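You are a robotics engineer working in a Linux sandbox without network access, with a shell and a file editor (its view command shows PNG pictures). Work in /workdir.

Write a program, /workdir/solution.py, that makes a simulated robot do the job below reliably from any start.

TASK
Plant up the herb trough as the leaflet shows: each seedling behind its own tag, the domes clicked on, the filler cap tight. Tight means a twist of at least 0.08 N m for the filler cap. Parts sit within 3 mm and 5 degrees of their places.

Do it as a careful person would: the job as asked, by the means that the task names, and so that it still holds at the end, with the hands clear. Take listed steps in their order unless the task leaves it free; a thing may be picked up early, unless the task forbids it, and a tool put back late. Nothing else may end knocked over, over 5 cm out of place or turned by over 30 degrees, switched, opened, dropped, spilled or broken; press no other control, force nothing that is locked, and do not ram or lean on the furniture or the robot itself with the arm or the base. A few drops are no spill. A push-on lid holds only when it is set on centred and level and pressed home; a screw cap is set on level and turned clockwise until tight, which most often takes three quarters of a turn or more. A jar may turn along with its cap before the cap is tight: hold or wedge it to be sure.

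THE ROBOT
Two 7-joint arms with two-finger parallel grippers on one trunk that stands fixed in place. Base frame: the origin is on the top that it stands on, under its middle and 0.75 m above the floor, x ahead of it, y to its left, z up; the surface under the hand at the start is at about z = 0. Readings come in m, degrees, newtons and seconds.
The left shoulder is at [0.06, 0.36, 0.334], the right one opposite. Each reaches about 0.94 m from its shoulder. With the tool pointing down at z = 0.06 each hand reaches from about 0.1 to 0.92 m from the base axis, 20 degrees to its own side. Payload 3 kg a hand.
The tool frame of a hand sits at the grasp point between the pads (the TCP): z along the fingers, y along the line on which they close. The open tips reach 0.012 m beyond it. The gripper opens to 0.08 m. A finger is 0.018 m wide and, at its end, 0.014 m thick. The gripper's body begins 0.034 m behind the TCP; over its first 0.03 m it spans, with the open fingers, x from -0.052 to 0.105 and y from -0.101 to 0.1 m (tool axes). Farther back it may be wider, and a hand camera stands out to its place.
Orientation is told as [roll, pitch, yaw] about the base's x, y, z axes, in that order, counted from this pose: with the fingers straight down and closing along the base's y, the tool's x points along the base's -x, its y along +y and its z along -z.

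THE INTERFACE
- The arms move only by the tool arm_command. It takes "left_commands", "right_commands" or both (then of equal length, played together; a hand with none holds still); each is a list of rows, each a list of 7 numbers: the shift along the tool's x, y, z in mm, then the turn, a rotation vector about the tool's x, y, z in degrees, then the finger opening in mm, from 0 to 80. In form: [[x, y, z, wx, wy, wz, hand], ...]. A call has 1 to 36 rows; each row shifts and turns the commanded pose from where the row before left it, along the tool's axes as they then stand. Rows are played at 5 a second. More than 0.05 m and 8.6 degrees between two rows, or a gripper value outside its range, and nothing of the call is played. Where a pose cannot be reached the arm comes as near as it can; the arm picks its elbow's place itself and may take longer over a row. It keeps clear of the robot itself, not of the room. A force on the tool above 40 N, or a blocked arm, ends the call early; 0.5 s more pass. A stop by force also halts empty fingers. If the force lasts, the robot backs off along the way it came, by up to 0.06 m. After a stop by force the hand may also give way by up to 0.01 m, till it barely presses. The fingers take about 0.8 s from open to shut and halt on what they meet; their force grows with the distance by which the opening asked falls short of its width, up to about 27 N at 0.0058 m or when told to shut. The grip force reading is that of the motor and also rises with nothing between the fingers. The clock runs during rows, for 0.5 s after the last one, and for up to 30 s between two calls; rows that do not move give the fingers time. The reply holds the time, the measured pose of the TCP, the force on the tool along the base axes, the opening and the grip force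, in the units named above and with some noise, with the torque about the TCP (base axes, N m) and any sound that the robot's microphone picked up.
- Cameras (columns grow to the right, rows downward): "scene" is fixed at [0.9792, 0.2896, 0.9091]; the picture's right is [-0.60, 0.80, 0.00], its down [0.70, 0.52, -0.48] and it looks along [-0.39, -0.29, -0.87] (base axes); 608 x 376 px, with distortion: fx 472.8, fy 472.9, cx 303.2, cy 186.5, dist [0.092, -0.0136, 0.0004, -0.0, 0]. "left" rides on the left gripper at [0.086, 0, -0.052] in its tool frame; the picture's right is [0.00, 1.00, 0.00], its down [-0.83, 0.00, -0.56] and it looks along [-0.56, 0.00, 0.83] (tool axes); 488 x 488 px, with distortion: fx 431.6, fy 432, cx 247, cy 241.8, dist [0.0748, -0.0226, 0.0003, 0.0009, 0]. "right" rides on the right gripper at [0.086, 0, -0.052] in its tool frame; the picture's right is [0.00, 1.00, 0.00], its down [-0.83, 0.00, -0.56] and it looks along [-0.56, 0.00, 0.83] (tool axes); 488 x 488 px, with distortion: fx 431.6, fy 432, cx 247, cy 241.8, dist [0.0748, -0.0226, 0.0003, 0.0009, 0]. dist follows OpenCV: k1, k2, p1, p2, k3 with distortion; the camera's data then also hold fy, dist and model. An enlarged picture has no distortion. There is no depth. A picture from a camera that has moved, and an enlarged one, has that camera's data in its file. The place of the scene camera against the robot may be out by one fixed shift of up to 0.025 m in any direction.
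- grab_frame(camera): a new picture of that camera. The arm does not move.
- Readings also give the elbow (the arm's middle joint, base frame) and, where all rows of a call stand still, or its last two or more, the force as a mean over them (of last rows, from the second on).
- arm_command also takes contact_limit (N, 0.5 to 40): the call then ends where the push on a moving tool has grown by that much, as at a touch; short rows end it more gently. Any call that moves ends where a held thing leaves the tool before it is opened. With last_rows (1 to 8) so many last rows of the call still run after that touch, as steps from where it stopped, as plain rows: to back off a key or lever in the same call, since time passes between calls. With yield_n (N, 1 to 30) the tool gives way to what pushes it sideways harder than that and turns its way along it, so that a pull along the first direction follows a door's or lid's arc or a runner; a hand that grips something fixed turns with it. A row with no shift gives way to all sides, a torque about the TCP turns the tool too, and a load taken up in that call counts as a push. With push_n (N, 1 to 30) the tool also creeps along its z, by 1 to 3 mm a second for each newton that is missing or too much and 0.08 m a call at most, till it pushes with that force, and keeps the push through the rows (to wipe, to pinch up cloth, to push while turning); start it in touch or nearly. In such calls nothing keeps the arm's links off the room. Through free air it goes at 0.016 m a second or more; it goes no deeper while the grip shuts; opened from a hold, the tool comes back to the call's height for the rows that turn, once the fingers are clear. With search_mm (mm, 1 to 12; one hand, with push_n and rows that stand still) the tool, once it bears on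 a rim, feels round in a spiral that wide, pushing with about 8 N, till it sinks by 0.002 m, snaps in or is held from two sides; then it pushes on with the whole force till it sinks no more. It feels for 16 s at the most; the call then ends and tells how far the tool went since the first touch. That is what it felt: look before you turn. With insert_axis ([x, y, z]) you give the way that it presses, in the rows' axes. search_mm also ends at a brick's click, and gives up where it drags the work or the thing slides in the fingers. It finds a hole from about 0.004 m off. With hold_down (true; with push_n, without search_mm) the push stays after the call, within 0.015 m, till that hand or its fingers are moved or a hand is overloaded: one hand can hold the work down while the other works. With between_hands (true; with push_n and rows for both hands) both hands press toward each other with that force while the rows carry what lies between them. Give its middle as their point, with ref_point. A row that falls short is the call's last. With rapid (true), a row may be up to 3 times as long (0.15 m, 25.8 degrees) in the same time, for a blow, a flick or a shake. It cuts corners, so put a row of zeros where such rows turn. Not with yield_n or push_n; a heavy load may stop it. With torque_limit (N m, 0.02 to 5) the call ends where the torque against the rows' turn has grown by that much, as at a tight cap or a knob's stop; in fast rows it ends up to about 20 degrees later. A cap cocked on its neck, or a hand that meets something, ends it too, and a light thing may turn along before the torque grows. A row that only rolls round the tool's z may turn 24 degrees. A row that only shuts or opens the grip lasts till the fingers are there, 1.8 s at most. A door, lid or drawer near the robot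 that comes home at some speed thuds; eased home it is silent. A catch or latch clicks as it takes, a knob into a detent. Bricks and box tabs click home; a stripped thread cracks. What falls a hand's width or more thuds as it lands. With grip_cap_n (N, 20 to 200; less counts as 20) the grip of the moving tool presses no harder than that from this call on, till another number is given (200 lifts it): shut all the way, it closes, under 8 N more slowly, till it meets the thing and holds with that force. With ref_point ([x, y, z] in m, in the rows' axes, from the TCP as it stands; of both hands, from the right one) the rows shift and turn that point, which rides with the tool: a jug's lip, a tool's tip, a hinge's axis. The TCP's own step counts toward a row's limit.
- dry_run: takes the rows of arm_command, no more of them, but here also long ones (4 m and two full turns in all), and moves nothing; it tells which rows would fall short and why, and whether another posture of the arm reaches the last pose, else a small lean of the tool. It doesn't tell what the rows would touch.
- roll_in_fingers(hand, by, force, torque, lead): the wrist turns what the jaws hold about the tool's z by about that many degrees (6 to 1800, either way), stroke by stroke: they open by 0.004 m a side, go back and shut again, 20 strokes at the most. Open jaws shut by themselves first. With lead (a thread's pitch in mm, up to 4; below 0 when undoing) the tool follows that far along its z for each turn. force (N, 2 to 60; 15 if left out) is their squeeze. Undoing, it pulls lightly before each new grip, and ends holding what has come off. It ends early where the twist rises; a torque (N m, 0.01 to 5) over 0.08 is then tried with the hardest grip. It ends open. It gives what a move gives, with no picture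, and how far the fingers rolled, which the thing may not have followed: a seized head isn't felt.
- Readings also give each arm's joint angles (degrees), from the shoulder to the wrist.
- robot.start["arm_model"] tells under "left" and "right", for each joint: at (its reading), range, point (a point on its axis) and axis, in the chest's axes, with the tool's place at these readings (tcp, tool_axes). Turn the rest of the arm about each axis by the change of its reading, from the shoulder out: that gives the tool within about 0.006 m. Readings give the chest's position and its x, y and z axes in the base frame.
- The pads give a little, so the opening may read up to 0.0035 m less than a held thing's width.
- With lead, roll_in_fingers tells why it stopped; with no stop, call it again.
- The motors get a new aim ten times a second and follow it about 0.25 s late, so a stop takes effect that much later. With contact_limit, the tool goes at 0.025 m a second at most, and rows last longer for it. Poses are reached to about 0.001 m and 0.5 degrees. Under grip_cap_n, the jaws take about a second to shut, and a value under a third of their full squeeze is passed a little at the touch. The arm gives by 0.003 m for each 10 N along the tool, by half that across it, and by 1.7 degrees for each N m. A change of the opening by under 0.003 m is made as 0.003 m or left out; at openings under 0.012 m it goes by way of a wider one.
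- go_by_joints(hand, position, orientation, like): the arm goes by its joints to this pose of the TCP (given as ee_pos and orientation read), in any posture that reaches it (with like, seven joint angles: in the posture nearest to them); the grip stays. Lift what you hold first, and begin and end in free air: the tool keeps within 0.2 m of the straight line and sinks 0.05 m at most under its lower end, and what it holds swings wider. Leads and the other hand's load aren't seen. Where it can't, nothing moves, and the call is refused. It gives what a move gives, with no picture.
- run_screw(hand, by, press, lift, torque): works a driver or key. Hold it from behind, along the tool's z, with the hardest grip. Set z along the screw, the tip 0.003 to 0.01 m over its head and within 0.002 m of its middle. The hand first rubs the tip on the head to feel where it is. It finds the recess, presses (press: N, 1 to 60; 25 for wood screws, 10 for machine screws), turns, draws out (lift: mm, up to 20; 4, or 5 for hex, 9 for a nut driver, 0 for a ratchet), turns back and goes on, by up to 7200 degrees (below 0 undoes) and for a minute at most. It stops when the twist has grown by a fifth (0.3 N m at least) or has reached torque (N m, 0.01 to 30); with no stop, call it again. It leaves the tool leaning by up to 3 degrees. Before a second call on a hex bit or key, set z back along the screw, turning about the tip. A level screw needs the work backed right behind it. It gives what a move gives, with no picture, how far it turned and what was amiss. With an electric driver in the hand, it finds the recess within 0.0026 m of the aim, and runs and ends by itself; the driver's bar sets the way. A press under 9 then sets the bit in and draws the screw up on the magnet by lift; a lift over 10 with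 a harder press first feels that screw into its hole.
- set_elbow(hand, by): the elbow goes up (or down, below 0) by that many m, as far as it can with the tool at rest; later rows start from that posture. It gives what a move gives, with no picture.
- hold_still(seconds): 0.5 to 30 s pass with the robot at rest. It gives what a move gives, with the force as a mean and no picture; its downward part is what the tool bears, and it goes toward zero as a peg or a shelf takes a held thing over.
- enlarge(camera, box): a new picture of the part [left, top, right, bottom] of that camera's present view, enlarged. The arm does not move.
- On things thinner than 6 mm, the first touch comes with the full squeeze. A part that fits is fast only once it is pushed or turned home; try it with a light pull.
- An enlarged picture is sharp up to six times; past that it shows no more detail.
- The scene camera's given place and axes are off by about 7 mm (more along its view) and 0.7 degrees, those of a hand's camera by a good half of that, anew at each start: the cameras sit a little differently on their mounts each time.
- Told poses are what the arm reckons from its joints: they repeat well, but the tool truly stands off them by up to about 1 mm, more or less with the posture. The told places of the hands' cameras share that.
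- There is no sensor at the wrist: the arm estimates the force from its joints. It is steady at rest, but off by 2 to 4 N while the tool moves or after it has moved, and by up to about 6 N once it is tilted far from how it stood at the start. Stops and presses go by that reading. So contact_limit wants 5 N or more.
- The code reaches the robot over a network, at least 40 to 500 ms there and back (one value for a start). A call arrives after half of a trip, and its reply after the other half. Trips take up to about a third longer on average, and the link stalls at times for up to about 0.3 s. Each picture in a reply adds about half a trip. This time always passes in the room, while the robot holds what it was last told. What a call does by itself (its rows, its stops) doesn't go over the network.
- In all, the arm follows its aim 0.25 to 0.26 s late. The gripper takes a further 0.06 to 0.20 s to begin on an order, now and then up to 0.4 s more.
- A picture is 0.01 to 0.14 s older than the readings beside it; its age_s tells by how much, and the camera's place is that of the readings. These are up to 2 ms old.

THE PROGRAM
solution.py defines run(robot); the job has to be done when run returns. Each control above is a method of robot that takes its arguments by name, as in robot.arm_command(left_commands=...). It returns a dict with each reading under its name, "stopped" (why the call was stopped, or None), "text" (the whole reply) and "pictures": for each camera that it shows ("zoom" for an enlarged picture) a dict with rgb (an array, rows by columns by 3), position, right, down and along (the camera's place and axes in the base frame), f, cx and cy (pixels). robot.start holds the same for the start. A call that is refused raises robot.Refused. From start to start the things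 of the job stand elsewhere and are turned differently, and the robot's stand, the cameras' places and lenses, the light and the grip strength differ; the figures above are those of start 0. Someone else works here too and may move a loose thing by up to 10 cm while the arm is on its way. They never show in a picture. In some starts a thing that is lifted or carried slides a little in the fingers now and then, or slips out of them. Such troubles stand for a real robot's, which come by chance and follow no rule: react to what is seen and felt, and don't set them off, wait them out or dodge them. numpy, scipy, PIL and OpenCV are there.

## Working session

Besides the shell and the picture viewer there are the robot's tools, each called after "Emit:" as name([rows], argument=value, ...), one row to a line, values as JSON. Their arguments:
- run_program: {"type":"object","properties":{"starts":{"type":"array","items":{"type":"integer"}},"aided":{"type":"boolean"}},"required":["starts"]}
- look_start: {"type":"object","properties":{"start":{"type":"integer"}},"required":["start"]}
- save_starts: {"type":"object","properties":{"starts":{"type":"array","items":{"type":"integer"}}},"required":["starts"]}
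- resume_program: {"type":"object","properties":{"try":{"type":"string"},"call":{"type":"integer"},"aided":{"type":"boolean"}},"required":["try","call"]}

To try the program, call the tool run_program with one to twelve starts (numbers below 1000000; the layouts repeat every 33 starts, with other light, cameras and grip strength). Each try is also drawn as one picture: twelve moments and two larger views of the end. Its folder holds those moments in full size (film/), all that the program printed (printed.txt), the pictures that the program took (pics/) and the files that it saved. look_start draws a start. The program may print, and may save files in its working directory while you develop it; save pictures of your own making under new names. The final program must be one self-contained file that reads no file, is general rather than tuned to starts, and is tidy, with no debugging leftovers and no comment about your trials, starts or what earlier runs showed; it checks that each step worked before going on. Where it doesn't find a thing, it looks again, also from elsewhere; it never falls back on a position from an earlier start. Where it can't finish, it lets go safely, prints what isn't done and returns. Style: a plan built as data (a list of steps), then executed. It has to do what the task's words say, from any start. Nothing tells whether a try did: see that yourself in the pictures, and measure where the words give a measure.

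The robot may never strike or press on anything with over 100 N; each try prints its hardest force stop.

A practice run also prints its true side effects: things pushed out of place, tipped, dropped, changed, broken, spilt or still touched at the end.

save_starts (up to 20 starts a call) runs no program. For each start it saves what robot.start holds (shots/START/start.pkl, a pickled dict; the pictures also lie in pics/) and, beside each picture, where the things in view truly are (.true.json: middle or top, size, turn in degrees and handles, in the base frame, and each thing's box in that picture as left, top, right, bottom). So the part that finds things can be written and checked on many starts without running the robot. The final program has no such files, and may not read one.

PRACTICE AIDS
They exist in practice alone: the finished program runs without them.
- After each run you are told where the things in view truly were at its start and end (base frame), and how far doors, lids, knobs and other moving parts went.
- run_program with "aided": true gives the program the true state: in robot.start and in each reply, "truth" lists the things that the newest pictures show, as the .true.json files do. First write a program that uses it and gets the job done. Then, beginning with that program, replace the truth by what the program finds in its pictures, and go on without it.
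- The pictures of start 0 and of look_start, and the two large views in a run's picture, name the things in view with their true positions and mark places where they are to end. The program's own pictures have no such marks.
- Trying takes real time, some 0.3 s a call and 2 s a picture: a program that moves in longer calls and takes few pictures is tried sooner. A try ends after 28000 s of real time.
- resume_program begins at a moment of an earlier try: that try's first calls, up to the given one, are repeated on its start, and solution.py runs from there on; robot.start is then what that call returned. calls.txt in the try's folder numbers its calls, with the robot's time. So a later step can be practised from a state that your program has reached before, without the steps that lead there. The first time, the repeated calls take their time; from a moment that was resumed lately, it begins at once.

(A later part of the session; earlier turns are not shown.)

Emit:
run_program(starts=[265074,389544,765736,331330,32373,585899,402300,609095,864458,776963,884671])

```text
start 265074: the program ran to its end; ended at 934 s after 457 calls; force stops 0; side effects: none; picture: runs/082_start265074/film.png
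truly, at the start (base frame, m): herb trough middle [0.518, -0.046, 0.031], turned 85.0 degrees; pot deck middle [0.49, -0.428, 0.025], turned 173.0 degrees; wick pot middle [0.64, -0.077, 0.027], turned -20.0 degrees; basil seedling middle [0.563, 0.25, 0.036], turned 81.0 degrees; basil tag middle [0.655, 0.322, 0.025], turned 81.0 degrees; wick pot middle [0.502, -0.322, 0.032], turned 83.0 degrees; chive seedling middle [0.576, 0.334, 0.038], turned 81.0 degrees; chive tag middle [0.629, 0.154, 0.025], turned 81.0 degrees; wick pot middle [0.294, -0.393, 0.027], turned -83.0 degrees; red kale seedling middle [0.55, 0.166, 0.035], turned 81.0 degrees; red kale tag middle [0.642, 0.238, 0.025], turned 81.0 degrees; filler cap middle [0.51, -0.254, 0.013], turned 83.0 degrees; clear dome middle [0.435, 0.189, 0.034], turned 124.0 degrees; clear dome middle [0.469, 0.264, 0.047], turned 81.0 degrees; clear dome middle [0.483, 0.348, 0.047], turned 81.0 degrees; parts tray middle [0.553, 0.251, 0.012], turned 81.0 degrees
truly, at the end (base frame, m): herb trough middle [0.518, -0.046, 0.031], turned 85.0 degrees; pot deck middle [0.519, -0.047, 0.067], turned 84.0 degrees; wick pot middle [0.502, -0.135, 0.048], turned -125.0 degrees; basil seedling middle [0.502, -0.136, 0.079], turned 57.0 degrees; basil tag middle [0.548, -0.14, 0.07], turned 85.0 degrees; wick pot middle [0.508, -0.066, 0.048], turned 123.0 degrees; chive seedling middle [0.508, -0.065, 0.081], turned 146.0 degrees; chive tag middle [0.555, -0.071, 0.07], turned 84.0 degrees; wick pot middle [0.515, 0.003, 0.048], turned 23.0 degrees; red kale seedling middle [0.515, 0.003, 0.078], turned 72.0 degrees; red kale tag middle [0.561, -0.001, 0.07], turned 84.0 degrees; filler cap middle [0.521,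 0.062, 0.069], turned -119.0 degrees; clear dome middle [0.515, 0.003, 0.105], turned -144.0 degrees; clear dome middle [0.502, -0.135, 0.105], turned 86.0 degrees; clear dome middle [0.508, -0.066, 0.105], turned -10.0 degrees; orange walking shorts middle [0.327, 0.646, 0.028], its own corners (two of the hem, then the upper outer ends) [[0.292, 0.673, 0.001], [0.29, 0.579, 0.001], [0.274, 0.567, 0.044], [0.266, 0.695, 0.011]], the middle of its top edge [0.308, 0.564, 0.051], 22% lying open
All done.

start 389544: the program ran to its end; ended at 927 s after 440 calls; force stops 0; side effects: none; picture: runs/082_start389544/film.png
truly, at the start (base frame, m): herb trough middle [0.503, -0.052, 0.031], turned 80.0 degrees; pot deck middle [0.407, -0.454, 0.025], turned -179.0 degrees; wick pot middle [0.581, -0.338, 0.032], turned 84.0 degrees; basil seedling middle [0.536, 0.293, 0.036], turned 83.0 degrees; basil tag middle [0.626, 0.367, 0.025], turned 83.0 degrees; wick pot middle [0.492, -0.329, 0.032], turned 84.0 degrees; chive seedling middle [0.562, 0.373, 0.038], turned 173.0 degrees; chive tag middle [0.605, 0.199, 0.025], turned 83.0 degrees; wick pot middle [0.641, -0.13, 0.027], turned 162.0 degrees; red kale seedling middle [0.526, 0.208, 0.035], turned 83.0 degrees; red kale tag middle [0.615, 0.283, 0.025], turned 83.0 degrees; filler cap middle [0.499, -0.26, 0.013], turned 84.0 degrees; clear dome middle [0.431, 0.22, 0.047], turned 83.0 degrees; clear dome middle [0.442, 0.304, 0.047], turned 83.0 degrees; clear dome middle [0.452, 0.389, 0.047], turned 83.0 degrees; parts tray middle [0.526, 0.294, 0.012], turned 83.0 degrees
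truly, at the end (base frame, m): herb trough middle [0.504, -0.051, 0.031], turned 79.0 degrees; pot deck middle [0.503, -0.05, 0.067], turned 79.0 degrees; wick pot middle [0.503, 0.0, 0.048], turned 156.0 degrees; basil seedling middle [0.478, -0.137, 0.079], turned 23.0 degrees; basil tag middle [0.524, -0.146, 0.07], turned 81.0 degrees; wick pot middle [0.491, -0.069, 0.048], turned 112.0 degrees; chive seedling middle [0.491, -0.068, 0.081], turned -123.0 degrees; chive tag middle [0.536, -0.078, 0.07], turned 80.0 degrees; wick pot middle [0.478, -0.137, 0.048], turned -179.0 degrees; red kale seedling middle [0.504, 0.0, 0.078], turned 26.0 degrees; red kale tag middle [0.549, -0.008, 0.07], turned 80.0 degrees; filler cap middle [0.515, 0.057, 0.069], turned -124.0 degrees; clear dome middle [0.478, -0.137, 0.105], turned 98.0 degrees; clear dome middle [0.491, -0.069, 0.105], turned 119.0 degrees; clear dome middle [0.503, 0.0, 0.105], turned -5.0 degrees; orange walking shorts middle [0.303, 0.646, 0.028], its own corners (two of the hem, then the upper outer ends) [[0.268, 0.673, 0.001], [0.267, 0.578, 0.001], [0.252, 0.567, 0.044], [0.242, 0.695, 0.011]], the middle of its top edge [0.286, 0.564, 0.051], 22% lying open
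pot: stopped in row 13 (right hand): the held thing left the tool; the commanded pose is now the measured one
pot: stopped in row 5 (right hand): the held thing left the tool; the commanded pose is now the measured one
All done.

start 765736: the program ran to its end; ended at 904 s after 442 calls; force stops 0; side effects: none; picture: runs/082_start765736/film.png
truly, at the start (base frame, m): herb trough middle [0.514, -0.045, 0.031], turned 88.0 degrees; pot deck middle [0.514, -0.406, 0.025], turned 178.0 degrees; wick pot middle [0.667, -0.04, 0.027], turned -71.0 degrees; basil seedling middle [0.531, 0.282, 0.036], turned 88.0 degrees; basil tag middle [0.614, 0.365, 0.025], turned 88.0 degrees; wick pot middle [0.517, -0.3, 0.032], turned 88.0 degrees; chive seedling middle [0.534, 0.367, 0.038], turned 88.0 degrees; chive tag middle [0.609, 0.195, 0.025], turned 88.0 degrees; red kale seedling middle [0.529, 0.197, 0.035], turned 88.0 degrees; red kale tag middle [0.611, 0.28, 0.025], turned 88.0 degrees; clear dome middle [0.43, 0.18, 0.034], turned -78.0 degrees; clear dome middle [0.436, 0.285, 0.047], turned 88.0 degrees; clear dome middle [0.439, 0.37, 0.047], turned 88.0 degrees; parts tray middle [0.521, 0.283, 0.012], turned 88.0 degrees; folded shorts middle [0.548, 0.679, 0.024], turned 89.0 degrees; folded shorts middle [0.567, 0.694, 0.008], turned 86.0 degrees
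truly, at the end (base frame, m): herb trough middle [0.514, -0.045, 0.031], turned 88.0 degrees; pot deck middle [0.514, -0.045, 0.067], turned 87.0 degrees; wick pot middle [0.502, -0.134, 0.048], turned -56.0 degrees; basil seedling middle [0.502, -0.135, 0.079], turned -8.0 degrees; basil tag middle [0.548, -0.137, 0.07], turned 88.0 degrees; wick pot middle [0.505, -0.065, 0.048], turned 106.0 degrees; chive seedling middle [0.505, -0.064, 0.081], turned 139.0 degrees; chive tag middle [0.552, -0.067, 0.07], turned 88.0 degrees; wick pot middle [0.508, 0.004, 0.048], turned 32.0 degrees; red kale seedling middle [0.508, 0.004, 0.078], turned 22.0 degrees; red kale tag middle [0.555, 0.002, 0.07], turned 88.0 degrees; filler cap middle [0.511, 0.063, 0.069], turned -78.0 degrees; clear dome middle [0.508, 0.004, 0.105], turned 132.0 degrees; clear dome middle [0.502, -0.134, 0.105], turned 147.0 degrees; clear dome middle [0.505, -0.065, 0.105], turned -6.0 degrees; orange walking shorts middle [0.272, 0.651, 0.028], its own corners (two of the hem, then the upper outer ends) [[0.236, 0.676, 0.001], [0.241, 0.581, 0.001], [0.226, 0.569, 0.044], [0.208, 0.696, 0.011]], the middle of its top edge [0.261, 0.569, 0.051], 22% lying open
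basil seedling: the basil seedling is not where it was
All done.

start 331330: the program ran to its end; ended at 805 s after 401 calls; force stops 0; side effects: none; picture: runs/082_start331330/film.png
truly, at the start (base frame, m): herb trough middle [0.556, -0.093, 0.031], turned 87.0 degrees; pot deck middle [0.623, -0.528, 0.024], turned 171.0 degrees; wick pot middle [0.722, -0.229, 0.027], turned -58.0 degrees; basil seedling middle [0.56, 0.242, 0.036], turned 105.0 degrees; basil tag middle [0.616, 0.344, 0.025], turned 105.0 degrees; wick pot middle [0.564, -0.375, 0.032], turned 102.0 degrees; chive seedling middle [0.54, 0.305, 0.038], turned -130.0 degrees; chive tag middle [0.659, 0.18, 0.025], turned 105.0 degrees; wick pot middle [0.452, -0.408, 0.032], turned 161.0 degrees; red kale seedling middle [0.594, 0.146, 0.035], turned -3.0 degrees; red kale tag middle [0.637, 0.262, 0.025], turned 105.0 degrees; filler cap middle [0.549, -0.307, 0.013], turned 102.0 degrees; clear dome middle [0.489, 0.135, 0.047], turned 105.0 degrees; clear dome middle [0.468, 0.218, 0.047], turned 105.0 degrees; clear dome middle [0.446, 0.3, 0.047], turned 105.0 degrees; herb trough leaflet middle [0.236, -0.104, 0.133], turned 82.0 degrees
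truly, at the end (base frame, m): herb trough middle [0.556, -0.093, 0.031], turned 87.0 degrees; pot deck middle [0.556, -0.094, 0.067], turned 87.0 degrees; wick pot middle [0.543, -0.183, 0.048], turned -32.0 degrees; basil seedling middle [0.542, -0.183, 0.079], turned 64.0 degrees; basil tag middle [0.589, -0.186, 0.07], turned 85.0 degrees; wick pot middle [0.546, -0.113, 0.048], turned 121.0 degrees; chive seedling middle [0.546, -0.114, 0.081], turned -48.0 degrees; chive tag middle [0.593, -0.115, 0.07], turned 86.0 degrees; wick pot middle [0.55, -0.043, 0.048], turned -144.0 degrees; red kale seedling middle [0.549, -0.043, 0.078], turned 62.0 degrees; red kale tag middle [0.597, -0.046, 0.07], turned 87.0 degrees; filler cap middle [0.554, 0.015, 0.069], turned -56.0 degrees; clear dome middle [0.543, -0.183, 0.105], turned 93.0 degrees; clear dome middle [0.546, -0.113, 0.105], turned 112.0 degrees; clear dome middle [0.55, -0.043, 0.105], turned 28.0 degrees; orange walking shorts middle [0.261, 0.567, 0.028], its own corners (two of the hem, then the upper outer ends) [[0.223, 0.589, 0.001], [0.234, 0.495, 0.001], [0.22, 0.481, 0.044], [0.194, 0.607, 0.011]], the middle of its top edge [0.254, 0.483, 0.051], 22% lying open
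All done.

start 32373: the program ran to its end; ended at 888 s after 444 calls; force stops 0; side effects: none; picture: runs/082_start32373/film.png
truly, at the start (base frame, m): herb trough middle [0.539, -0.067, 0.031], turned 71.0 degrees; pot deck middle [0.489, -0.516, 0.023], turned -174.0 degrees; wick pot middle [0.653, -0.286, 0.032], turned -9.0 degrees; basil seedling middle [0.562, 0.247, 0.036], turned 86.0 degrees; basil tag middle [0.648, 0.326, 0.025], turned 86.0 degrees; wick pot middle [0.522, -0.346, 0.032], turned 83.0 degrees; chive seedling middle [0.568, 0.332, 0.038], turned 86.0 degrees; chive tag middle [0.636, 0.156, 0.025], turned 86.0 degrees; wick pot middle [0.356, -0.349, 0.027], turned 21.0 degrees; red kale seedling middle [0.556, 0.162, 0.035], turned 86.0 degrees; red kale tag middle [0.642, 0.241, 0.025], turned 86.0 degrees; filler cap middle [0.53, -0.277, 0.013], turned 83.0 degrees; clear dome middle [0.44, 0.157, 0.034], turned 160.0 degrees; clear dome middle [0.467, 0.254, 0.047], turned 86.0 degrees; clear dome middle [0.474, 0.339, 0.047], turned 86.0 degrees; parts tray middle [0.552, 0.248, 0.012], turned 86.0 degrees
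truly, at the end (base frame, m): herb trough middle [0.538, -0.067, 0.031], turned 71.0 degrees; pot deck middle [0.538, -0.067, 0.067], turned 72.0 degrees; wick pot middle [0.501, -0.149, 0.048], turned -7.0 degrees; basil seedling middle [0.502, -0.149, 0.079], turned 3.0 degrees; basil tag middle [0.546, -0.164, 0.07], turned 71.0 degrees; wick pot middle [0.524, -0.083, 0.048], turned 162.0 degrees; chive seedling middle [0.524, -0.082, 0.081], turned 152.0 degrees; chive tag middle [0.567, -0.098, 0.07], turned 71.0 degrees; wick pot middle [0.545, -0.017, 0.048], turned -89.0 degrees; red kale seedling middle [0.545, -0.016, 0.078], turned 76.0 degrees; red kale tag middle [0.59, -0.032, 0.07], turned 71.0 degrees; filler cap middle [0.564, 0.038, 0.069], turned -147.0 degrees; clear dome middle [0.545, -0.017, 0.105], turned -136.0 degrees; clear dome middle [0.501, -0.149, 0.105], turned 119.0 degrees; clear dome middle [0.524, -0.083, 0.105], turned 97.0 degrees; orange walking shorts middle [0.309, 0.623, 0.028], its own corners (two of the hem, then the upper outer ends) [[0.274, 0.648, 0.001], [0.276, 0.554, 0.001], [0.261, 0.542, 0.044], [0.247, 0.669, 0.011]], the middle of its top edge [0.295, 0.541, 0.051], 22% lying open
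dome: stopped in row 3 (right hand): the held thing left the tool; the commanded pose is now the measured one
All done.

start 585899: the program ran to its end; ended at 880 s after 415 calls; force stops 0; side effects: none; picture: runs/082_start585899/film.png
truly, at the start (base frame, m): herb trough middle [0.526, -0.058, 0.031], turned 76.0 degrees; pot deck middle [0.466, -0.509, 0.023], turned -178.0 degrees; wick pot middle [0.416, -0.342, 0.032], turned -125.0 degrees; basil seedling middle [0.583, 0.267, 0.036], turned 85.0 degrees; basil tag middle [0.67, 0.345, 0.025], turned 85.0 degrees; wick pot middle [0.504, -0.338, 0.032], turned 89.0 degrees; chive seedling middle [0.602, 0.357, 0.038], turned 142.0 degrees; chive tag middle [0.655, 0.176, 0.025], turned 85.0 degrees; wick pot middle [0.713, -0.105, 0.027], turned 128.0 degrees; red kale seedling middle [0.575, 0.183, 0.035], turned 85.0 degrees; red kale tag middle [0.663, 0.26, 0.025], turned 85.0 degrees; filler cap middle [0.505, -0.269, 0.013], turned 89.0 degrees; clear dome middle [0.481, 0.191, 0.047], turned 85.0 degrees; clear dome middle [0.488, 0.276, 0.047], turned 85.0 degrees; clear dome middle [0.496, 0.36, 0.047], turned 85.0 degrees; parts tray middle [0.573, 0.268, 0.012], turned 85.0 degrees
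truly, at the end (base frame, m): herb trough middle [0.526, -0.057, 0.031], turned 77.0 degrees; pot deck middle [0.525, -0.058, 0.067], turned 77.0 degrees; wick pot middle [0.528, -0.007, 0.048], turned 152.0 degrees; basil seedling middle [0.497, -0.143, 0.079], turned 62.0 degrees; basil tag middle [0.542, -0.154, 0.07], turned 77.0 degrees; wick pot middle [0.512, -0.075, 0.048], turned -177.0 degrees; chive seedling middle [0.512, -0.075, 0.081], turned -165.0 degrees; chive tag middle [0.557, -0.086, 0.07], turned 77.0 degrees; wick pot middle [0.497, -0.143, 0.048], turned 158.0 degrees; red kale seedling middle [0.527, -0.006, 0.078], turned 170.0 degrees; red kale tag middle [0.574, -0.017, 0.07], turned 77.0 degrees; filler cap middle [0.542, 0.049, 0.069], turned -69.0 degrees; clear dome middle [0.497, -0.143, 0.105], turned 55.0 degrees; clear dome middle [0.512, -0.075, 0.105], turned 81.0 degrees; clear dome middle [0.528, -0.007, 0.105], turned 82.0 degrees; orange walking shorts middle [0.342, 0.636, 0.028], its own corners (two of the hem, then the upper outer ends) [[0.308, 0.663, 0.001], [0.306, 0.569, 0.001], [0.291, 0.557, 0.044], [0.282, 0.685, 0.011]], the middle of its top edge [0.325, 0.555, 0.051], 22% lying open
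pot: stopped in row 5 (right hand): the held thing left the tool; the commanded pose is now the measured one
All done.

start 402300: the program ran to its end; ended at 1574 s after 671 calls; force stops 0; side effects: none; picture: runs/082_start402300/film.png
truly, at the start (base frame, m): herb trough middle [0.469, 0.014, 0.031], turned 91.0 degrees; pot deck middle [0.592, -0.394, 0.025], turned -177.0 degrees; wick pot middle [0.663, -0.235, 0.032], turned -167.0 degrees; basil seedling middle [0.503, 0.349, 0.036], turned 101.0 degrees; basil tag middle [0.565, 0.448, 0.025], turned 101.0 degrees; wick pot middle [0.546, -0.264, 0.032], turned 93.0 degrees; chive seedling middle [0.486, 0.432, 0.038], turned 101.0 degrees; chive tag middle [0.598, 0.281, 0.025], turned 101.0 degrees; wick pot middle [0.31, -0.337, 0.027], turned -95.0 degrees; red kale seedling middle [0.512, 0.279, 0.035], turned 61.0 degrees; red kale tag middle [0.581, 0.364, 0.025], turned 101.0 degrees; filler cap middle [0.542, -0.195, 0.013], turned 93.0 degrees; clear dome middle [0.426, 0.247, 0.047], turned 101.0 degrees; clear dome middle [0.41, 0.331, 0.047], turned 101.0 degrees; clear dome middle [0.393, 0.414, 0.047], turned 101.0 degrees; folded shorts middle [0.465, 0.723, 0.024], turned 95.0 degrees
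truly, at the end (base frame, m): herb trough middle [0.466, 0.014, 0.031], turned 92.0 degrees; pot deck middle [0.465, 0.014, 0.067], turned 92.0 degrees; wick pot middle [0.663, -0.235, 0.032], turned -167.0 degrees; basil seedling middle [0.503, 0.349, 0.036], turned 101.0 degrees; basil tag middle [0.565, 0.448, 0.025], turned 101.0 degrees; wick pot middle [0.546, -0.264, 0.032], turned 93.0 degrees; chive seedling middle [0.486, 0.432, 0.038], turned 101.0 degrees; chive tag middle [0.598, 0.281, 0.025], turned 101.0 degrees; wick pot middle [0.31, -0.337, 0.027], turned -95.0 degrees; red kale seedling middle [0.512, 0.279, 0.035], turned 61.0 degrees; red kale tag middle [0.581, 0.364, 0.025], turned 101.0 degrees; filler cap middle [0.454, 0.121, 0.069], turned -90.0 degrees; clear dome middle [0.426, 0.247, 0.047], turned 101.0 degrees; clear dome middle [0.41, 0.331, 0.047], turned 101.0 degrees; clear dome middle [0.393, 0.414, 0.047], turned 101.0 degrees; folded shorts middle [0.465, 0.723, 0.024], turned 95.0 degrees
pot: the pot is not to be seen
pot: the pot is not to be seen
pot: the pot is not to be seen
pot: the pot is not to be seen
pot: the pot is not to be seen
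pot: the pot is not to be seen
pot: the pot is not to be seen
pot: the pot is not to be seen
pot: the pot is not to be seen
Not done: pot, pot, pot, basil seedling, chive seedling, red kale seedling, basil tag, chive tag, red kale tag, dome, dome, dome

start 609095: the program ran to its end; ended at 916 s after 458 calls; force stops 0; side effects: none; picture: runs/082_start609095/film.png
truly, at the start (base frame, m): herb trough middle [0.508, -0.121, 0.031], turned 86.0 degrees; pot deck middle [0.515, -0.547, 0.025], turned -23.0 degrees; wick pot middle [0.649, -0.244, 0.027], turned 12.0 degrees; basil seedling middle [0.572, 0.188, 0.036], turned 89.0 degrees; basil tag middle [0.654, 0.271, 0.025], turned 89.0 degrees; wick pot middle [0.492, -0.404, 0.032], turned 83.0 degrees; chive seedling middle [0.574, 0.273, 0.038], turned 89.0 degrees; chive tag middle [0.65, 0.101, 0.025], turned 89.0 degrees; wick pot middle [0.403, -0.393, 0.032], turned 83.0 degrees; red kale seedling middle [0.57, 0.103, 0.035], turned 89.0 degrees; red kale tag middle [0.652, 0.186, 0.025], turned 89.0 degrees; filler cap middle [0.5, -0.335, 0.013], turned 83.0 degrees; clear dome middle [0.475, 0.105, 0.047], turned 89.0 degrees; clear dome middle [0.477, 0.19, 0.047], turned 89.0 degrees; clear dome middle [0.47, 0.295, 0.034], turned 46.0 degrees; parts tray middle [0.562, 0.188, 0.012], turned 89.0 degrees
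truly, at the end (base frame, m): herb trough middle [0.508, -0.123, 0.031], turned 86.0 degrees; pot deck middle [0.508, -0.124, 0.067], turned 86.0 degrees; wick pot middle [0.493, -0.213, 0.048], turned 21.0 degrees; basil seedling middle [0.493, -0.213, 0.079], turned 152.0 degrees; basil tag middle [0.54, -0.215, 0.07], turned 88.0 degrees; wick pot middle [0.498, -0.143, 0.048], turned 140.0 degrees; chive seedling middle [0.498, -0.142, 0.081], turned -163.0 degrees; chive tag middle [0.545, -0.146, 0.07], turned 86.0 degrees; wick pot middle [0.503, -0.073, 0.048], turned 172.0 degrees; red kale seedling middle [0.503, -0.074, 0.078], turned 33.0 degrees; red kale tag middle [0.55, -0.077, 0.07], turned 87.0 degrees; filler cap middle [0.507, -0.015, 0.069], turned -69.0 degrees; clear dome middle [0.493, -0.213, 0.105], turned 40.0 degrees; clear dome middle [0.498, -0.143, 0.105], turned 65.0 degrees; clear dome middle [0.503, -0.073, 0.105], turned -139.0 degrees; orange walking shorts middle [0.307, 0.566, 0.028], its own corners (two of the hem, then the upper outer ends) [[0.272, 0.592, 0.001], [0.271, 0.498, 0.001], [0.256, 0.486, 0.044], [0.245, 0.614, 0.011]], the middle of its top edge [0.29, 0.484, 0.051], 22% lying open
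All done.

start 864458: the program ran to its end; ended at 947 s after 431 calls; force stops 0; side effects: none; picture: runs/082_start864458/film.png
truly, at the start (base frame, m): herb trough middle [0.503, -0.065, 0.031], turned 97.0 degrees; pot deck middle [0.466, -0.524, 0.022], turned 25.0 degrees; wick pot middle [0.699, -0.204, 0.027], turned -81.0 degrees; basil seedling middle [0.554, 0.248, 0.036], turned 85.0 degrees; basil tag middle [0.641, 0.326, 0.025], turned 85.0 degrees; wick pot middle [0.483, -0.341, 0.032], turned 87.0 degrees; chive seedling middle [0.574, 0.343, 0.038], turned -173.0 degrees; chive tag middle [0.626, 0.157, 0.025], turned 85.0 degrees; wick pot middle [0.565, -0.316, 0.032], turned -168.0 degrees; red kale seedling middle [0.547, 0.164, 0.035], turned 85.0 degrees; red kale tag middle [0.634, 0.241, 0.025], turned 85.0 degrees; filler cap middle [0.487, -0.272, 0.013], turned 87.0 degrees; clear dome middle [0.452, 0.172, 0.047], turned 85.0 degrees; clear dome middle [0.459, 0.257, 0.047], turned 85.0 degrees; clear dome middle [0.467, 0.341, 0.047], turned 85.0 degrees; parts tray middle [0.544, 0.249, 0.012], turned 85.0 degrees
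truly, at the end (base frame, m): herb trough middle [0.503, -0.065, 0.031], turned 97.0 degrees; pot deck middle [0.502, -0.066, 0.067], turned 97.0 degrees; wick pot middle [0.505, -0.156, 0.048], turned -60.0 degrees; basil seedling middle [0.505, -0.157, 0.079], turned 60.0 degrees; basil tag middle [0.551, -0.151, 0.07], turned 97.0 degrees; wick pot middle [0.487, -0.016, 0.048], turned 154.0 degrees; chive seedling middle [0.496, -0.085, 0.081], turned -104.0 degrees; chive tag middle [0.542, -0.081, 0.07], turned 97.0 degrees; wick pot middle [0.496, -0.086, 0.048], turned -147.0 degrees; red kale seedling middle [0.488, -0.016, 0.078], turned 158.0 degrees; red kale tag middle [0.534, -0.011, 0.07], turned 97.0 degrees; filler cap middle [0.481, 0.041, 0.069], turned -113.0 degrees; clear dome middle [0.505, -0.156, 0.105], turned 39.0 degrees; clear dome middle [0.496, -0.086, 0.105], turned 89.0 degrees; clear dome middle [0.487, -0.016, 0.105], turned 0.0 degrees; orange walking shorts middle [0.313, 0.624, 0.028], its own corners (two of the hem, then the upper outer ends) [[0.278, 0.651, 0.001], [0.278, 0.556, 0.001], [0.263, 0.544, 0.044], [0.252, 0.672, 0.011]], the middle of its top edge [0.297, 0.542, 0.051], 22% lying open
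deck: the deck did not go down into its seat
dome: the dome is not where it was
All done.

start 776963: the program ran to its end; ended at 999 s after 420 calls; force stops 0; side effects: none; picture: runs/082_start776963/film.png
truly, at the start (base frame, m): herb trough middle [0.514, -0.075, 0.031], turned 81.0 degrees; pot deck middle [0.516, -0.453, 0.025], turned 169.0 degrees; wick pot middle [0.663, -0.336, 0.032], turned -56.0 degrees; basil seedling middle [0.595, 0.239, 0.036], turned 74.0 degrees; basil tag middle [0.695, 0.298, 0.025], turned 74.0 degrees; wick pot middle [0.535, -0.348, 0.032], turned 79.0 degrees; chive seedling middle [0.618, 0.32, 0.038], turned 74.0 degrees; chive tag middle [0.649, 0.135, 0.025], turned 74.0 degrees; wick pot middle [0.653, -0.086, 0.027], turned 12.0 degrees; red kale seedling middle [0.572, 0.157, 0.035], turned 74.0 degrees; red kale tag middle [0.672, 0.217, 0.025], turned 74.0 degrees; filler cap middle [0.548, -0.281, 0.013], turned 79.0 degrees; clear dome middle [0.473, 0.165, 0.034], turned -80.0 degrees; clear dome middle [0.504, 0.265, 0.047], turned 74.0 degrees; clear dome middle [0.527, 0.346, 0.047], turned 74.0 degrees; parts tray middle [0.529, -0.384, 0.007], turned 79.0 degrees
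truly, at the end (base frame, m): herb trough middle [0.514, -0.075, 0.031], turned 81.0 degrees; pot deck middle [0.514, -0.076, 0.067], turned 81.0 degrees; wick pot middle [0.513, -0.025, 0.048], turned 4.0 degrees; basil seedling middle [0.491, -0.163, 0.079], turned 56.0 degrees; basil tag middle [0.538, -0.171, 0.07], turned 82.0 degrees; wick pot middle [0.503, -0.094, 0.048], turned 102.0 degrees; chive seedling middle [0.503, -0.093, 0.081], turned 146.0 degrees; chive tag middle [0.548, -0.102, 0.07], turned 81.0 degrees; wick pot middle [0.492, -0.163, 0.048], turned 33.0 degrees; red kale seedling middle [0.513, -0.025, 0.078], turned 27.0 degrees; red kale tag middle [0.559, -0.033, 0.07], turned 82.0 degrees; filler cap middle [0.522, 0.032, 0.069], turned -133.0 degrees; clear dome middle [0.513, -0.025, 0.105], turned 125.0 degrees; clear dome middle [0.492, -0.163, 0.105], turned 50.0 degrees; clear dome middle [0.503, -0.094, 0.105], turned 33.0 degrees; orange walking shorts middle [0.353, 0.628, 0.028], its own corners (two of the hem, then the upper outer ends) [[0.318, 0.656, 0.001], [0.315, 0.561, 0.001], [0.3, 0.55, 0.044], [0.292, 0.678, 0.011]], the middle of its top edge [0.334, 0.547, 0.051], 22% lying open
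All done.

start 884671: the program ran to its end; ended at 852 s after 397 calls; force stops 0; side effects: none; picture: runs/082_start884671/film.png
truly, at the start (base frame, m): herb trough middle [0.489, 0.003, 0.031], turned 93.0 degrees; pot deck middle [0.419, -0.398, 0.025], turned 4.0 degrees; wick pot middle [0.645, -0.035, 0.027], turned -175.0 degrees; basil seedling middle [0.527, 0.313, 0.036], turned 88.0 degrees; basil tag middle [0.61, 0.395, 0.025], turned 88.0 degrees; wick pot middle [0.514, -0.276, 0.032], turned 87.0 degrees; chive seedling middle [0.53, 0.398, 0.038], turned 88.0 degrees; chive tag middle [0.605, 0.225, 0.025], turned 88.0 degrees; red kale seedling middle [0.538, 0.245, 0.035], turned 142.0 degrees; red kale tag middle [0.607, 0.31, 0.025], turned 88.0 degrees; clear dome middle [0.43, 0.23, 0.047], turned 88.0 degrees; clear dome middle [0.432, 0.315, 0.047], turned 88.0 degrees; clear dome middle [0.435, 0.4, 0.047], turned 88.0 degrees; parts tray middle [0.517, 0.313, 0.012], turned 88.0 degrees
truly, at the end (base frame, m): herb trough middle [0.489, 0.003, 0.031], turned 93.0 degrees; pot deck middle [0.488, 0.003, 0.067], turned 93.0 degrees; wick pot middle [0.485, -0.087, 0.048], turned -161.0 degrees; basil seedling middle [0.484, -0.087, 0.079], turned 42.0 degrees; basil tag middle [0.531, -0.085, 0.07], turned 93.0 degrees; wick pot middle [0.476, 0.053, 0.048], turned 120.0 degrees; chive seedling middle [0.48, -0.016, 0.081], turned 49.0 degrees; chive tag middle [0.527, -0.015, 0.07], turned 92.0 degrees; wick pot middle [0.48, -0.017, 0.048], turned 94.0 degrees; red kale seedling middle [0.476, 0.053, 0.078], turned -149.0 degrees; red kale tag middle [0.523, 0.054, 0.07], turned 92.0 degrees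; filler cap middle [0.473, 0.11, 0.069], turned -129.0 degrees; clear dome middle [0.485, -0.087, 0.105], turned 12.0 degrees; clear dome middle [0.48, -0.017, 0.105], turned -29.0 degrees; clear dome middle [0.476, 0.053, 0.105], turned -13.0 degrees; folded shorts middle [0.508, 0.709, 0.024], turned 91.0 degrees
chive seedling: the chive seedling is not where it was
All done.
```

```bash
cd /workdir && ls runs/082_start402300 && ls runs/082_start402300/pics | head -100 && cat runs/082_start402300/printed.txt && cat t_hid.py && cat src/b_shapes.py
```

```text
calls.txt
film
film.png
pics
printed.txt
solution.py
000_left.json
000_left.png
000_right.json
000_right.png
000_scene.json
000_scene.png
004_right.json
004_right.png
006_right.json
006_right.png
009_right.json
009_right.png
013_left.json
013_left.png
016_left.json
016_left.png
020_right.json
020_right.png
023_right.json
023_right.png
025_right.json
025_right.png
028_right.json
028_right.png
034_left.json
034_left.png
036_left.json
036_left.png
039_left.json
039_left.png
041_left.json
041_left.png
045_right.json
045_right.png
048_right.json
048_right.png
050_right.json
050_right.png
053_right.json
053_right.png
057_left.json
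057_left.png
061_left.json
061_left.png
064_left.json
064_left.png
068_right.json
068_right.png
070_right.json
070_right.png
073_right.json
073_right.png
075_right.json
075_right.png
078_right.json
078_right.png
080_right.json
080_right.png
083_right.json
083_right.png
087_right.json
087_right.png
090_right.json
090_right.png
095_right.json
095_right.png
098_right.json
098_right.png
100_right.json
100_right.png
105_right.json
105_right.png
110_left.json
110_left.png
114_left.json
114_left.png
116_left.json
116_left.png
119_left.json
119_left.png
124_right.json
124_right.png
128_right.json
128_right.png
130_right.json
130_right.png
136_right.json
136_right.png
138_right.json
138_right.png
140_right.json
140_right.png
147_right.json
147_right.png
149_right.json
149_right.png
151_right.json
151_right.png
153_right.json
153_right.png
pot: the pot is not to be seen
pot: the pot is not to be seen
pot: the pot is not to be seen
pot: the pot is not to be seen
pot: the pot is not to be seen
pot: the pot is not to be seen
pot: the pot is not to be seen
pot: the pot is not to be seen
pot: the pot is not to be seen
Not done: pot, pot, pot, basil seedling, chive seedling, red kale seedling, basil tag, chive tag, red kale tag, dome, dome, dome
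from t_lib import *
d='runs/073_start109487';fs=sorted(f for f in glob.glob(d+'/pics/*.png') if '/000_' not in f)
g=[int(l.split()[0]) for l in open(d+'/calls.txt') if 'grab_frame' in l];F=dict(zip(g,fs))
job=job_at(74,109487,'c65');arm=job.arms[1]
def VV(n,w=80):
    p={k:np.array(v) if isinstance(v,list) else v for k,v in json.load(open(F[n][:-3]+'json')).items()};p['rgb']=cv2.imread(F[n])[...,::-1].copy()
    return View(p,arm.trim,fingers(camera_pose(p)@inv(arm.mount),w,.7))
cap=[t for t in job.scene.things if t.kind.name=='filler cap'][0]
for n in(67,69): job.scene.take_in(VV(n));print(n,cap.pose[:3,3],tilt_of(cap.pose))
ims=[]
for n in(73,75):
    s=job.scene.follow(VV(n,39),cap);print(n,s.pose[:3,3],tilt_of(s.pose),s.score,s.outline.seen);ims.append(crop(s,40))
    if s.score>.5: cap.pose=settled(s,cap.pose,CAPS.fitting)
job.scene.take_in(VV(122));print(cap.pose[:3,3])
for n in(126,128):
    s=job.scene.follow(VV(n,39),cap);print(n,s.pose[:3,3],tilt_of(s.pose),s.score,s.outline.seen);ims.append(crop(s,40))
    if s.score>.5: cap.pose=settled(s,cap.pose,CAPS.fitting)
mont(ims,4,'v/a.png')


# ---------------------------------------------------------------- shapes

def tint(usual, other=None):
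    """Weights of log red, green and blue whose sum drops by about 1 across a thing's outline.

    The other weights serve where the thing stands before a quite different background.
    """
    return np.array([usual, other or usual], float)


WHITE = tint((0.6, 0.3, 0.6))
DARK = tint((-0.6, -0.4, -0.2), (-1.5, 0.0, 1.5))
HOLLOW = tint((-1.8, -1.2, -0.6))
PEAT = tint((-1.0, -0.3, 0.0), (3.0, -1.0, -1.7))
TEAL = tint((-1.2, 0.4, 0.8))
BLUE = tint((-1.0, -0.3, 1.3))
GLASS = tint((-6.0, 1.5, 0.7))
MINT = tint((-2.5, 4.0, -1.5), (-1.0, 2.0, 0.0))
GREEN = tint((-1.5, 2.0, -0.5))
YELLOW = tint((0.0, 2.0, -1.6))
PURPLE = tint((0.0, -2.0, 1.7))


class Solid:
    """A convex piece of a thing; with a tint, its silhouette is looked for in pictures."""

    def __init__(self, points, tint=None):
        hull = ConvexHull(points)
        self.points, self.tint = points[hull.vertices], tint
        self.faces = np.unique(hull.equations.round(4), axis=0)
        self.triangles = points[hull.simplices]

    def entry(self, eye, points, margin):
        """Where each sight line enters, in mm beyond its point; infinite where it misses."""
        lines = points - eye
        rate = lines @ self.faces[:, :3].T + 1e-9
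        share = (margin - self.faces[:, :3] @ eye - self.faces[:, 3]) / rate
        enter = np.where(rate < 0, share, 0).max(axis=1)
        leave = np.where(rate > 0, share, np.inf).min(axis=1)
        return np.where(enter < leave, (enter - 1) * norm(lines, axis=1), np.inf)

    def skin(self, spacing):
        """Points spread over the surface."""
        found = []
        for a, b, c in self.triangles:
            shares = span(0, 1, spacing / max(norm(b - a), norm(c - a)))
            u, v = (grid.ravel() for grid in np.meshgrid(shares, shares))
            found.append((a + np.outer(u, b - a) + np.outer(v, c - a))[u + v < 1.001])
        found = np.vstack(found)
        return found[np.unique((found / spacing).round(), axis=0, return_index=True)[1]]


@dataclass
class Loop:
    """A closed edge, with the tint inside it."""
    points: np.ndarray
    tint: np.ndarray
    wall: float = 0.0  # depth of the wall that drops from it: outside it, or (below 0) inside
    owner: Solid = None


@dataclass(eq=False)
class Shape:
    """The form and look of one kind of thing, about its own origin with z up."""
    solids: list  # the first one bears its paint
    marks: list = field(default_factory=list)  # edges other than silhouettes
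    fallen: np.ndarray = field(default_factory=lambda: turn(x=90))  # how it lies on its side

    def __post_init__(self):
        self.corners = np.vstack([solid.points for solid in self.solids])
        self.middle = (self.corners.min(axis=0) + self.corners.max(axis=0)) / 2
        self.radius = norm(self.corners - self.middle, axis=1).max()

    def lowest(self, pose):
        return carry(pose, self.corners)[:, 2].min()

    def laid(self, pose, ground):
        """The pose moved up or down until the shape touches that level."""
        return shift(z=ground - self.lowest(pose)) @ pose

    @cached_property
    def skin(self):
        return np.vstack([solid.skin(max(3.0, self.radius / 25)) for solid in self.solids])


HOLES = {"basil": -90.0, "chive": -20.0, "red kale": 50.0}
HOLE_Y, SOCKET_Y, NECK_X = 8.0, -38.0, 108.0
DECK_LEVEL = 60.0

TROUGH = Shape([Solid(np.vstack([box((-136, 136), (-52, 52), (0, 62)),
                                 box((-138, 138), (-52, 52), (2, 60)),
                                 box((-136, 136), (-54, 54), (2, 60))]), TEAL)])
LEAFLET = Shape([Solid(np.vstack([frame(0, 0, 210, 96, 0), frame(0, 0, 210, 2, 265)]), WHITE)])
DECK = Shape(
    [Solid(box((-132, 132), (-48, 48), (-4, 0))), Solid(box((12.5, 17.5), (-12, 28), (0, 18))),
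     Solid(lathe((11, 0), (11, 10.2), x=NECK_X, y=HOLE_Y)),
     *(Solid(box((x - 7.5, x + 7.5), (-43, -33), (0, 8))) for x in HOLES.values())],
    [Loop(frame(0, 0, 132, 48, 0), WHITE, 4), Loop(ring(7.85, 10.2, NECK_X, HOLE_Y), -WHITE, -4),
     *(Loop(ring(21.6, 0, x, HOLE_Y), -WHITE, -4) for x in HOLES.values()),
     *(Loop(frame(x, SOCKET_Y, 4.5, 2, 8), -WHITE, -4) for x in HOLES.values())])
CAP = Shape([Solid(lathe((14.6, 0), (14.6, 16)), BLUE)])
POT = Shape([Solid(lathe((28.4, 39.7), (28.4, 42.2)), DARK),
             Solid(lathe((25.2, 42.2), (23.7, 53)), DARK),
             Solid(lathe((16, 0), (21.3, 39.7)), DARK)],
            [Loop(ring(19.5, 53), HOLLOW, -2)], turn(x=73))
SEEDLING = Shape([Solid(lathe((6, 37), (13, 50), (12, 63))),
                  Solid(lathe((13.5, 0), (16.5, 6), (16.5, 37)), PEAT)])
DOME = Shape([Solid(lathe((6.75, 69.4), (6.75, 82.6)), MINT),
              Solid(lathe((25.8, 8), (27.6, 49), (25, 59), (18.2, 65.5), (6.9, 69.4)), GLASS),
              Solid(lathe((27.6, 0), (28.1, 1), (28.1, 8)), GLASS)])
PINCHED = Shape([Solid(solid.points * (1, 0.93, 1), solid.tint) for solid in SEEDLING.solids])
KNOB = Shape([Solid(lathe((6.9, 69.4), (6.9, 82.6)), MINT)])  # what shows clearly of a held dome
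RACK = Shape([Solid(box((-10, 10), (-8, 8), (-1, 18)))])


def tag_shape(colour, *more):
    faces = (-1.4, 1.4)
    plate = np.vstack([box((-20, 20), faces, (19.3, 37)), box((-19, 19), faces, (18.3, 38))])
    return Shape([Solid(plate, colour), Solid(box((-4, 4), faces, (0, 18.3)), colour), *more])


# A paint is a range of log(red / green), log(blue / green) and lightness against the picture's.
PAINTS = {
    "white": ((-0.14, -0.2, 0.12), (0.13, 0.12, 3)), "paper": ((-0.14, -0.19, -0.4), (0.1, 0.1, 3)),
    "teal": ((-2, -0.2, -3), (-0.12, 0.25, 3)), "blue": ((-2, 0.12, -3), (-0.08, 2, 3)),
    "black": ((-0.12, -0.2, -3), (0.1, 0.1, -0.3)), "mint": ((-0.4, -0.36, 0.15), (0.0, 0.03, 3)),
    "green": ((-2, -3, -3), (-0.3, -0.45, 3)), "olive": ((-0.33, -3, -3), (-0.03, -0.5, 3)),
    "purple": ((0.15, 0.12, -3), (2, 2, 3)), "yellow": ((-0.08, -3, -0.6), (0.36, -0.7, 3)),
    "lime": ((-2, -3, -3), (-0.12, -0.35, 3)), "wood": ((0.03, -1.2, -0.5), (0.7, -0.1, 0.6)),
    "peat": ((0.04, -0.3, -3), (0.35, 0.04, -0.35)),
    "glass": ((-0.16, -0.29, -0.33), (0.18, -0.03, 0.17)),
}


@dataclass(eq=False)
class Kind:
    """What a sort of thing looks like."""
    name: str
    shape: Shape
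    paint: str
    level: float  # height on the thing at which its paint shows
    patch: float = 0.0  # radius of that patch of paint; none for the large oblong things
    standing: Shape = None  # its shape where it stands in a rack

    @property
    def small(self):
        return self.patch > 0

    def mark(self, pose):
        """Where its paint shows."""
        return carry(pose, [0, 0, self.level])


KINDS = {kind.name: kind for kind in [
    Kind("trough", TROUGH, "teal", 62), Kind("deck", DECK, "white", 0),
    Kind("leaflet", LEAFLET, "paper", 0), Kind("filler cap", CAP, "blue", 12, 15),
    Kind("pot", POT, "black", 42, 28), Kind("dome", DOME, "mint", 77, 7),
    *(Kind(f"{herb} seedling", SEEDLING, paint, 52, 12)
      for herb, paint in zip(HOLES, ("green", "olive", "purple"))),
    *(Kind(f"{herb} tag", tag_shape(colour), paint, 32, 12, tag_shape(colour, *RACK.solids))
      for herb, paint, colour in zip(HOLES, ("lime", "yellow", "purple"), (GREEN, YELLOW, PURPLE))),
]}
# A fallen seedling or dome may show its body alone.
BODIES = {SEEDLING: Kind("plug", SEEDLING, "peat", 18, 18),
          DOME: Kind("bell", DOME, "glass", 33, 28)}


@dataclass(eq=False)
class Thing:
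    kind: Kind
    shape: Shape
    pose: np.ndarray = None  # None while it is not known where the thing is
    state: str = "loose"  # or "held", "seated" or "fixed"
```

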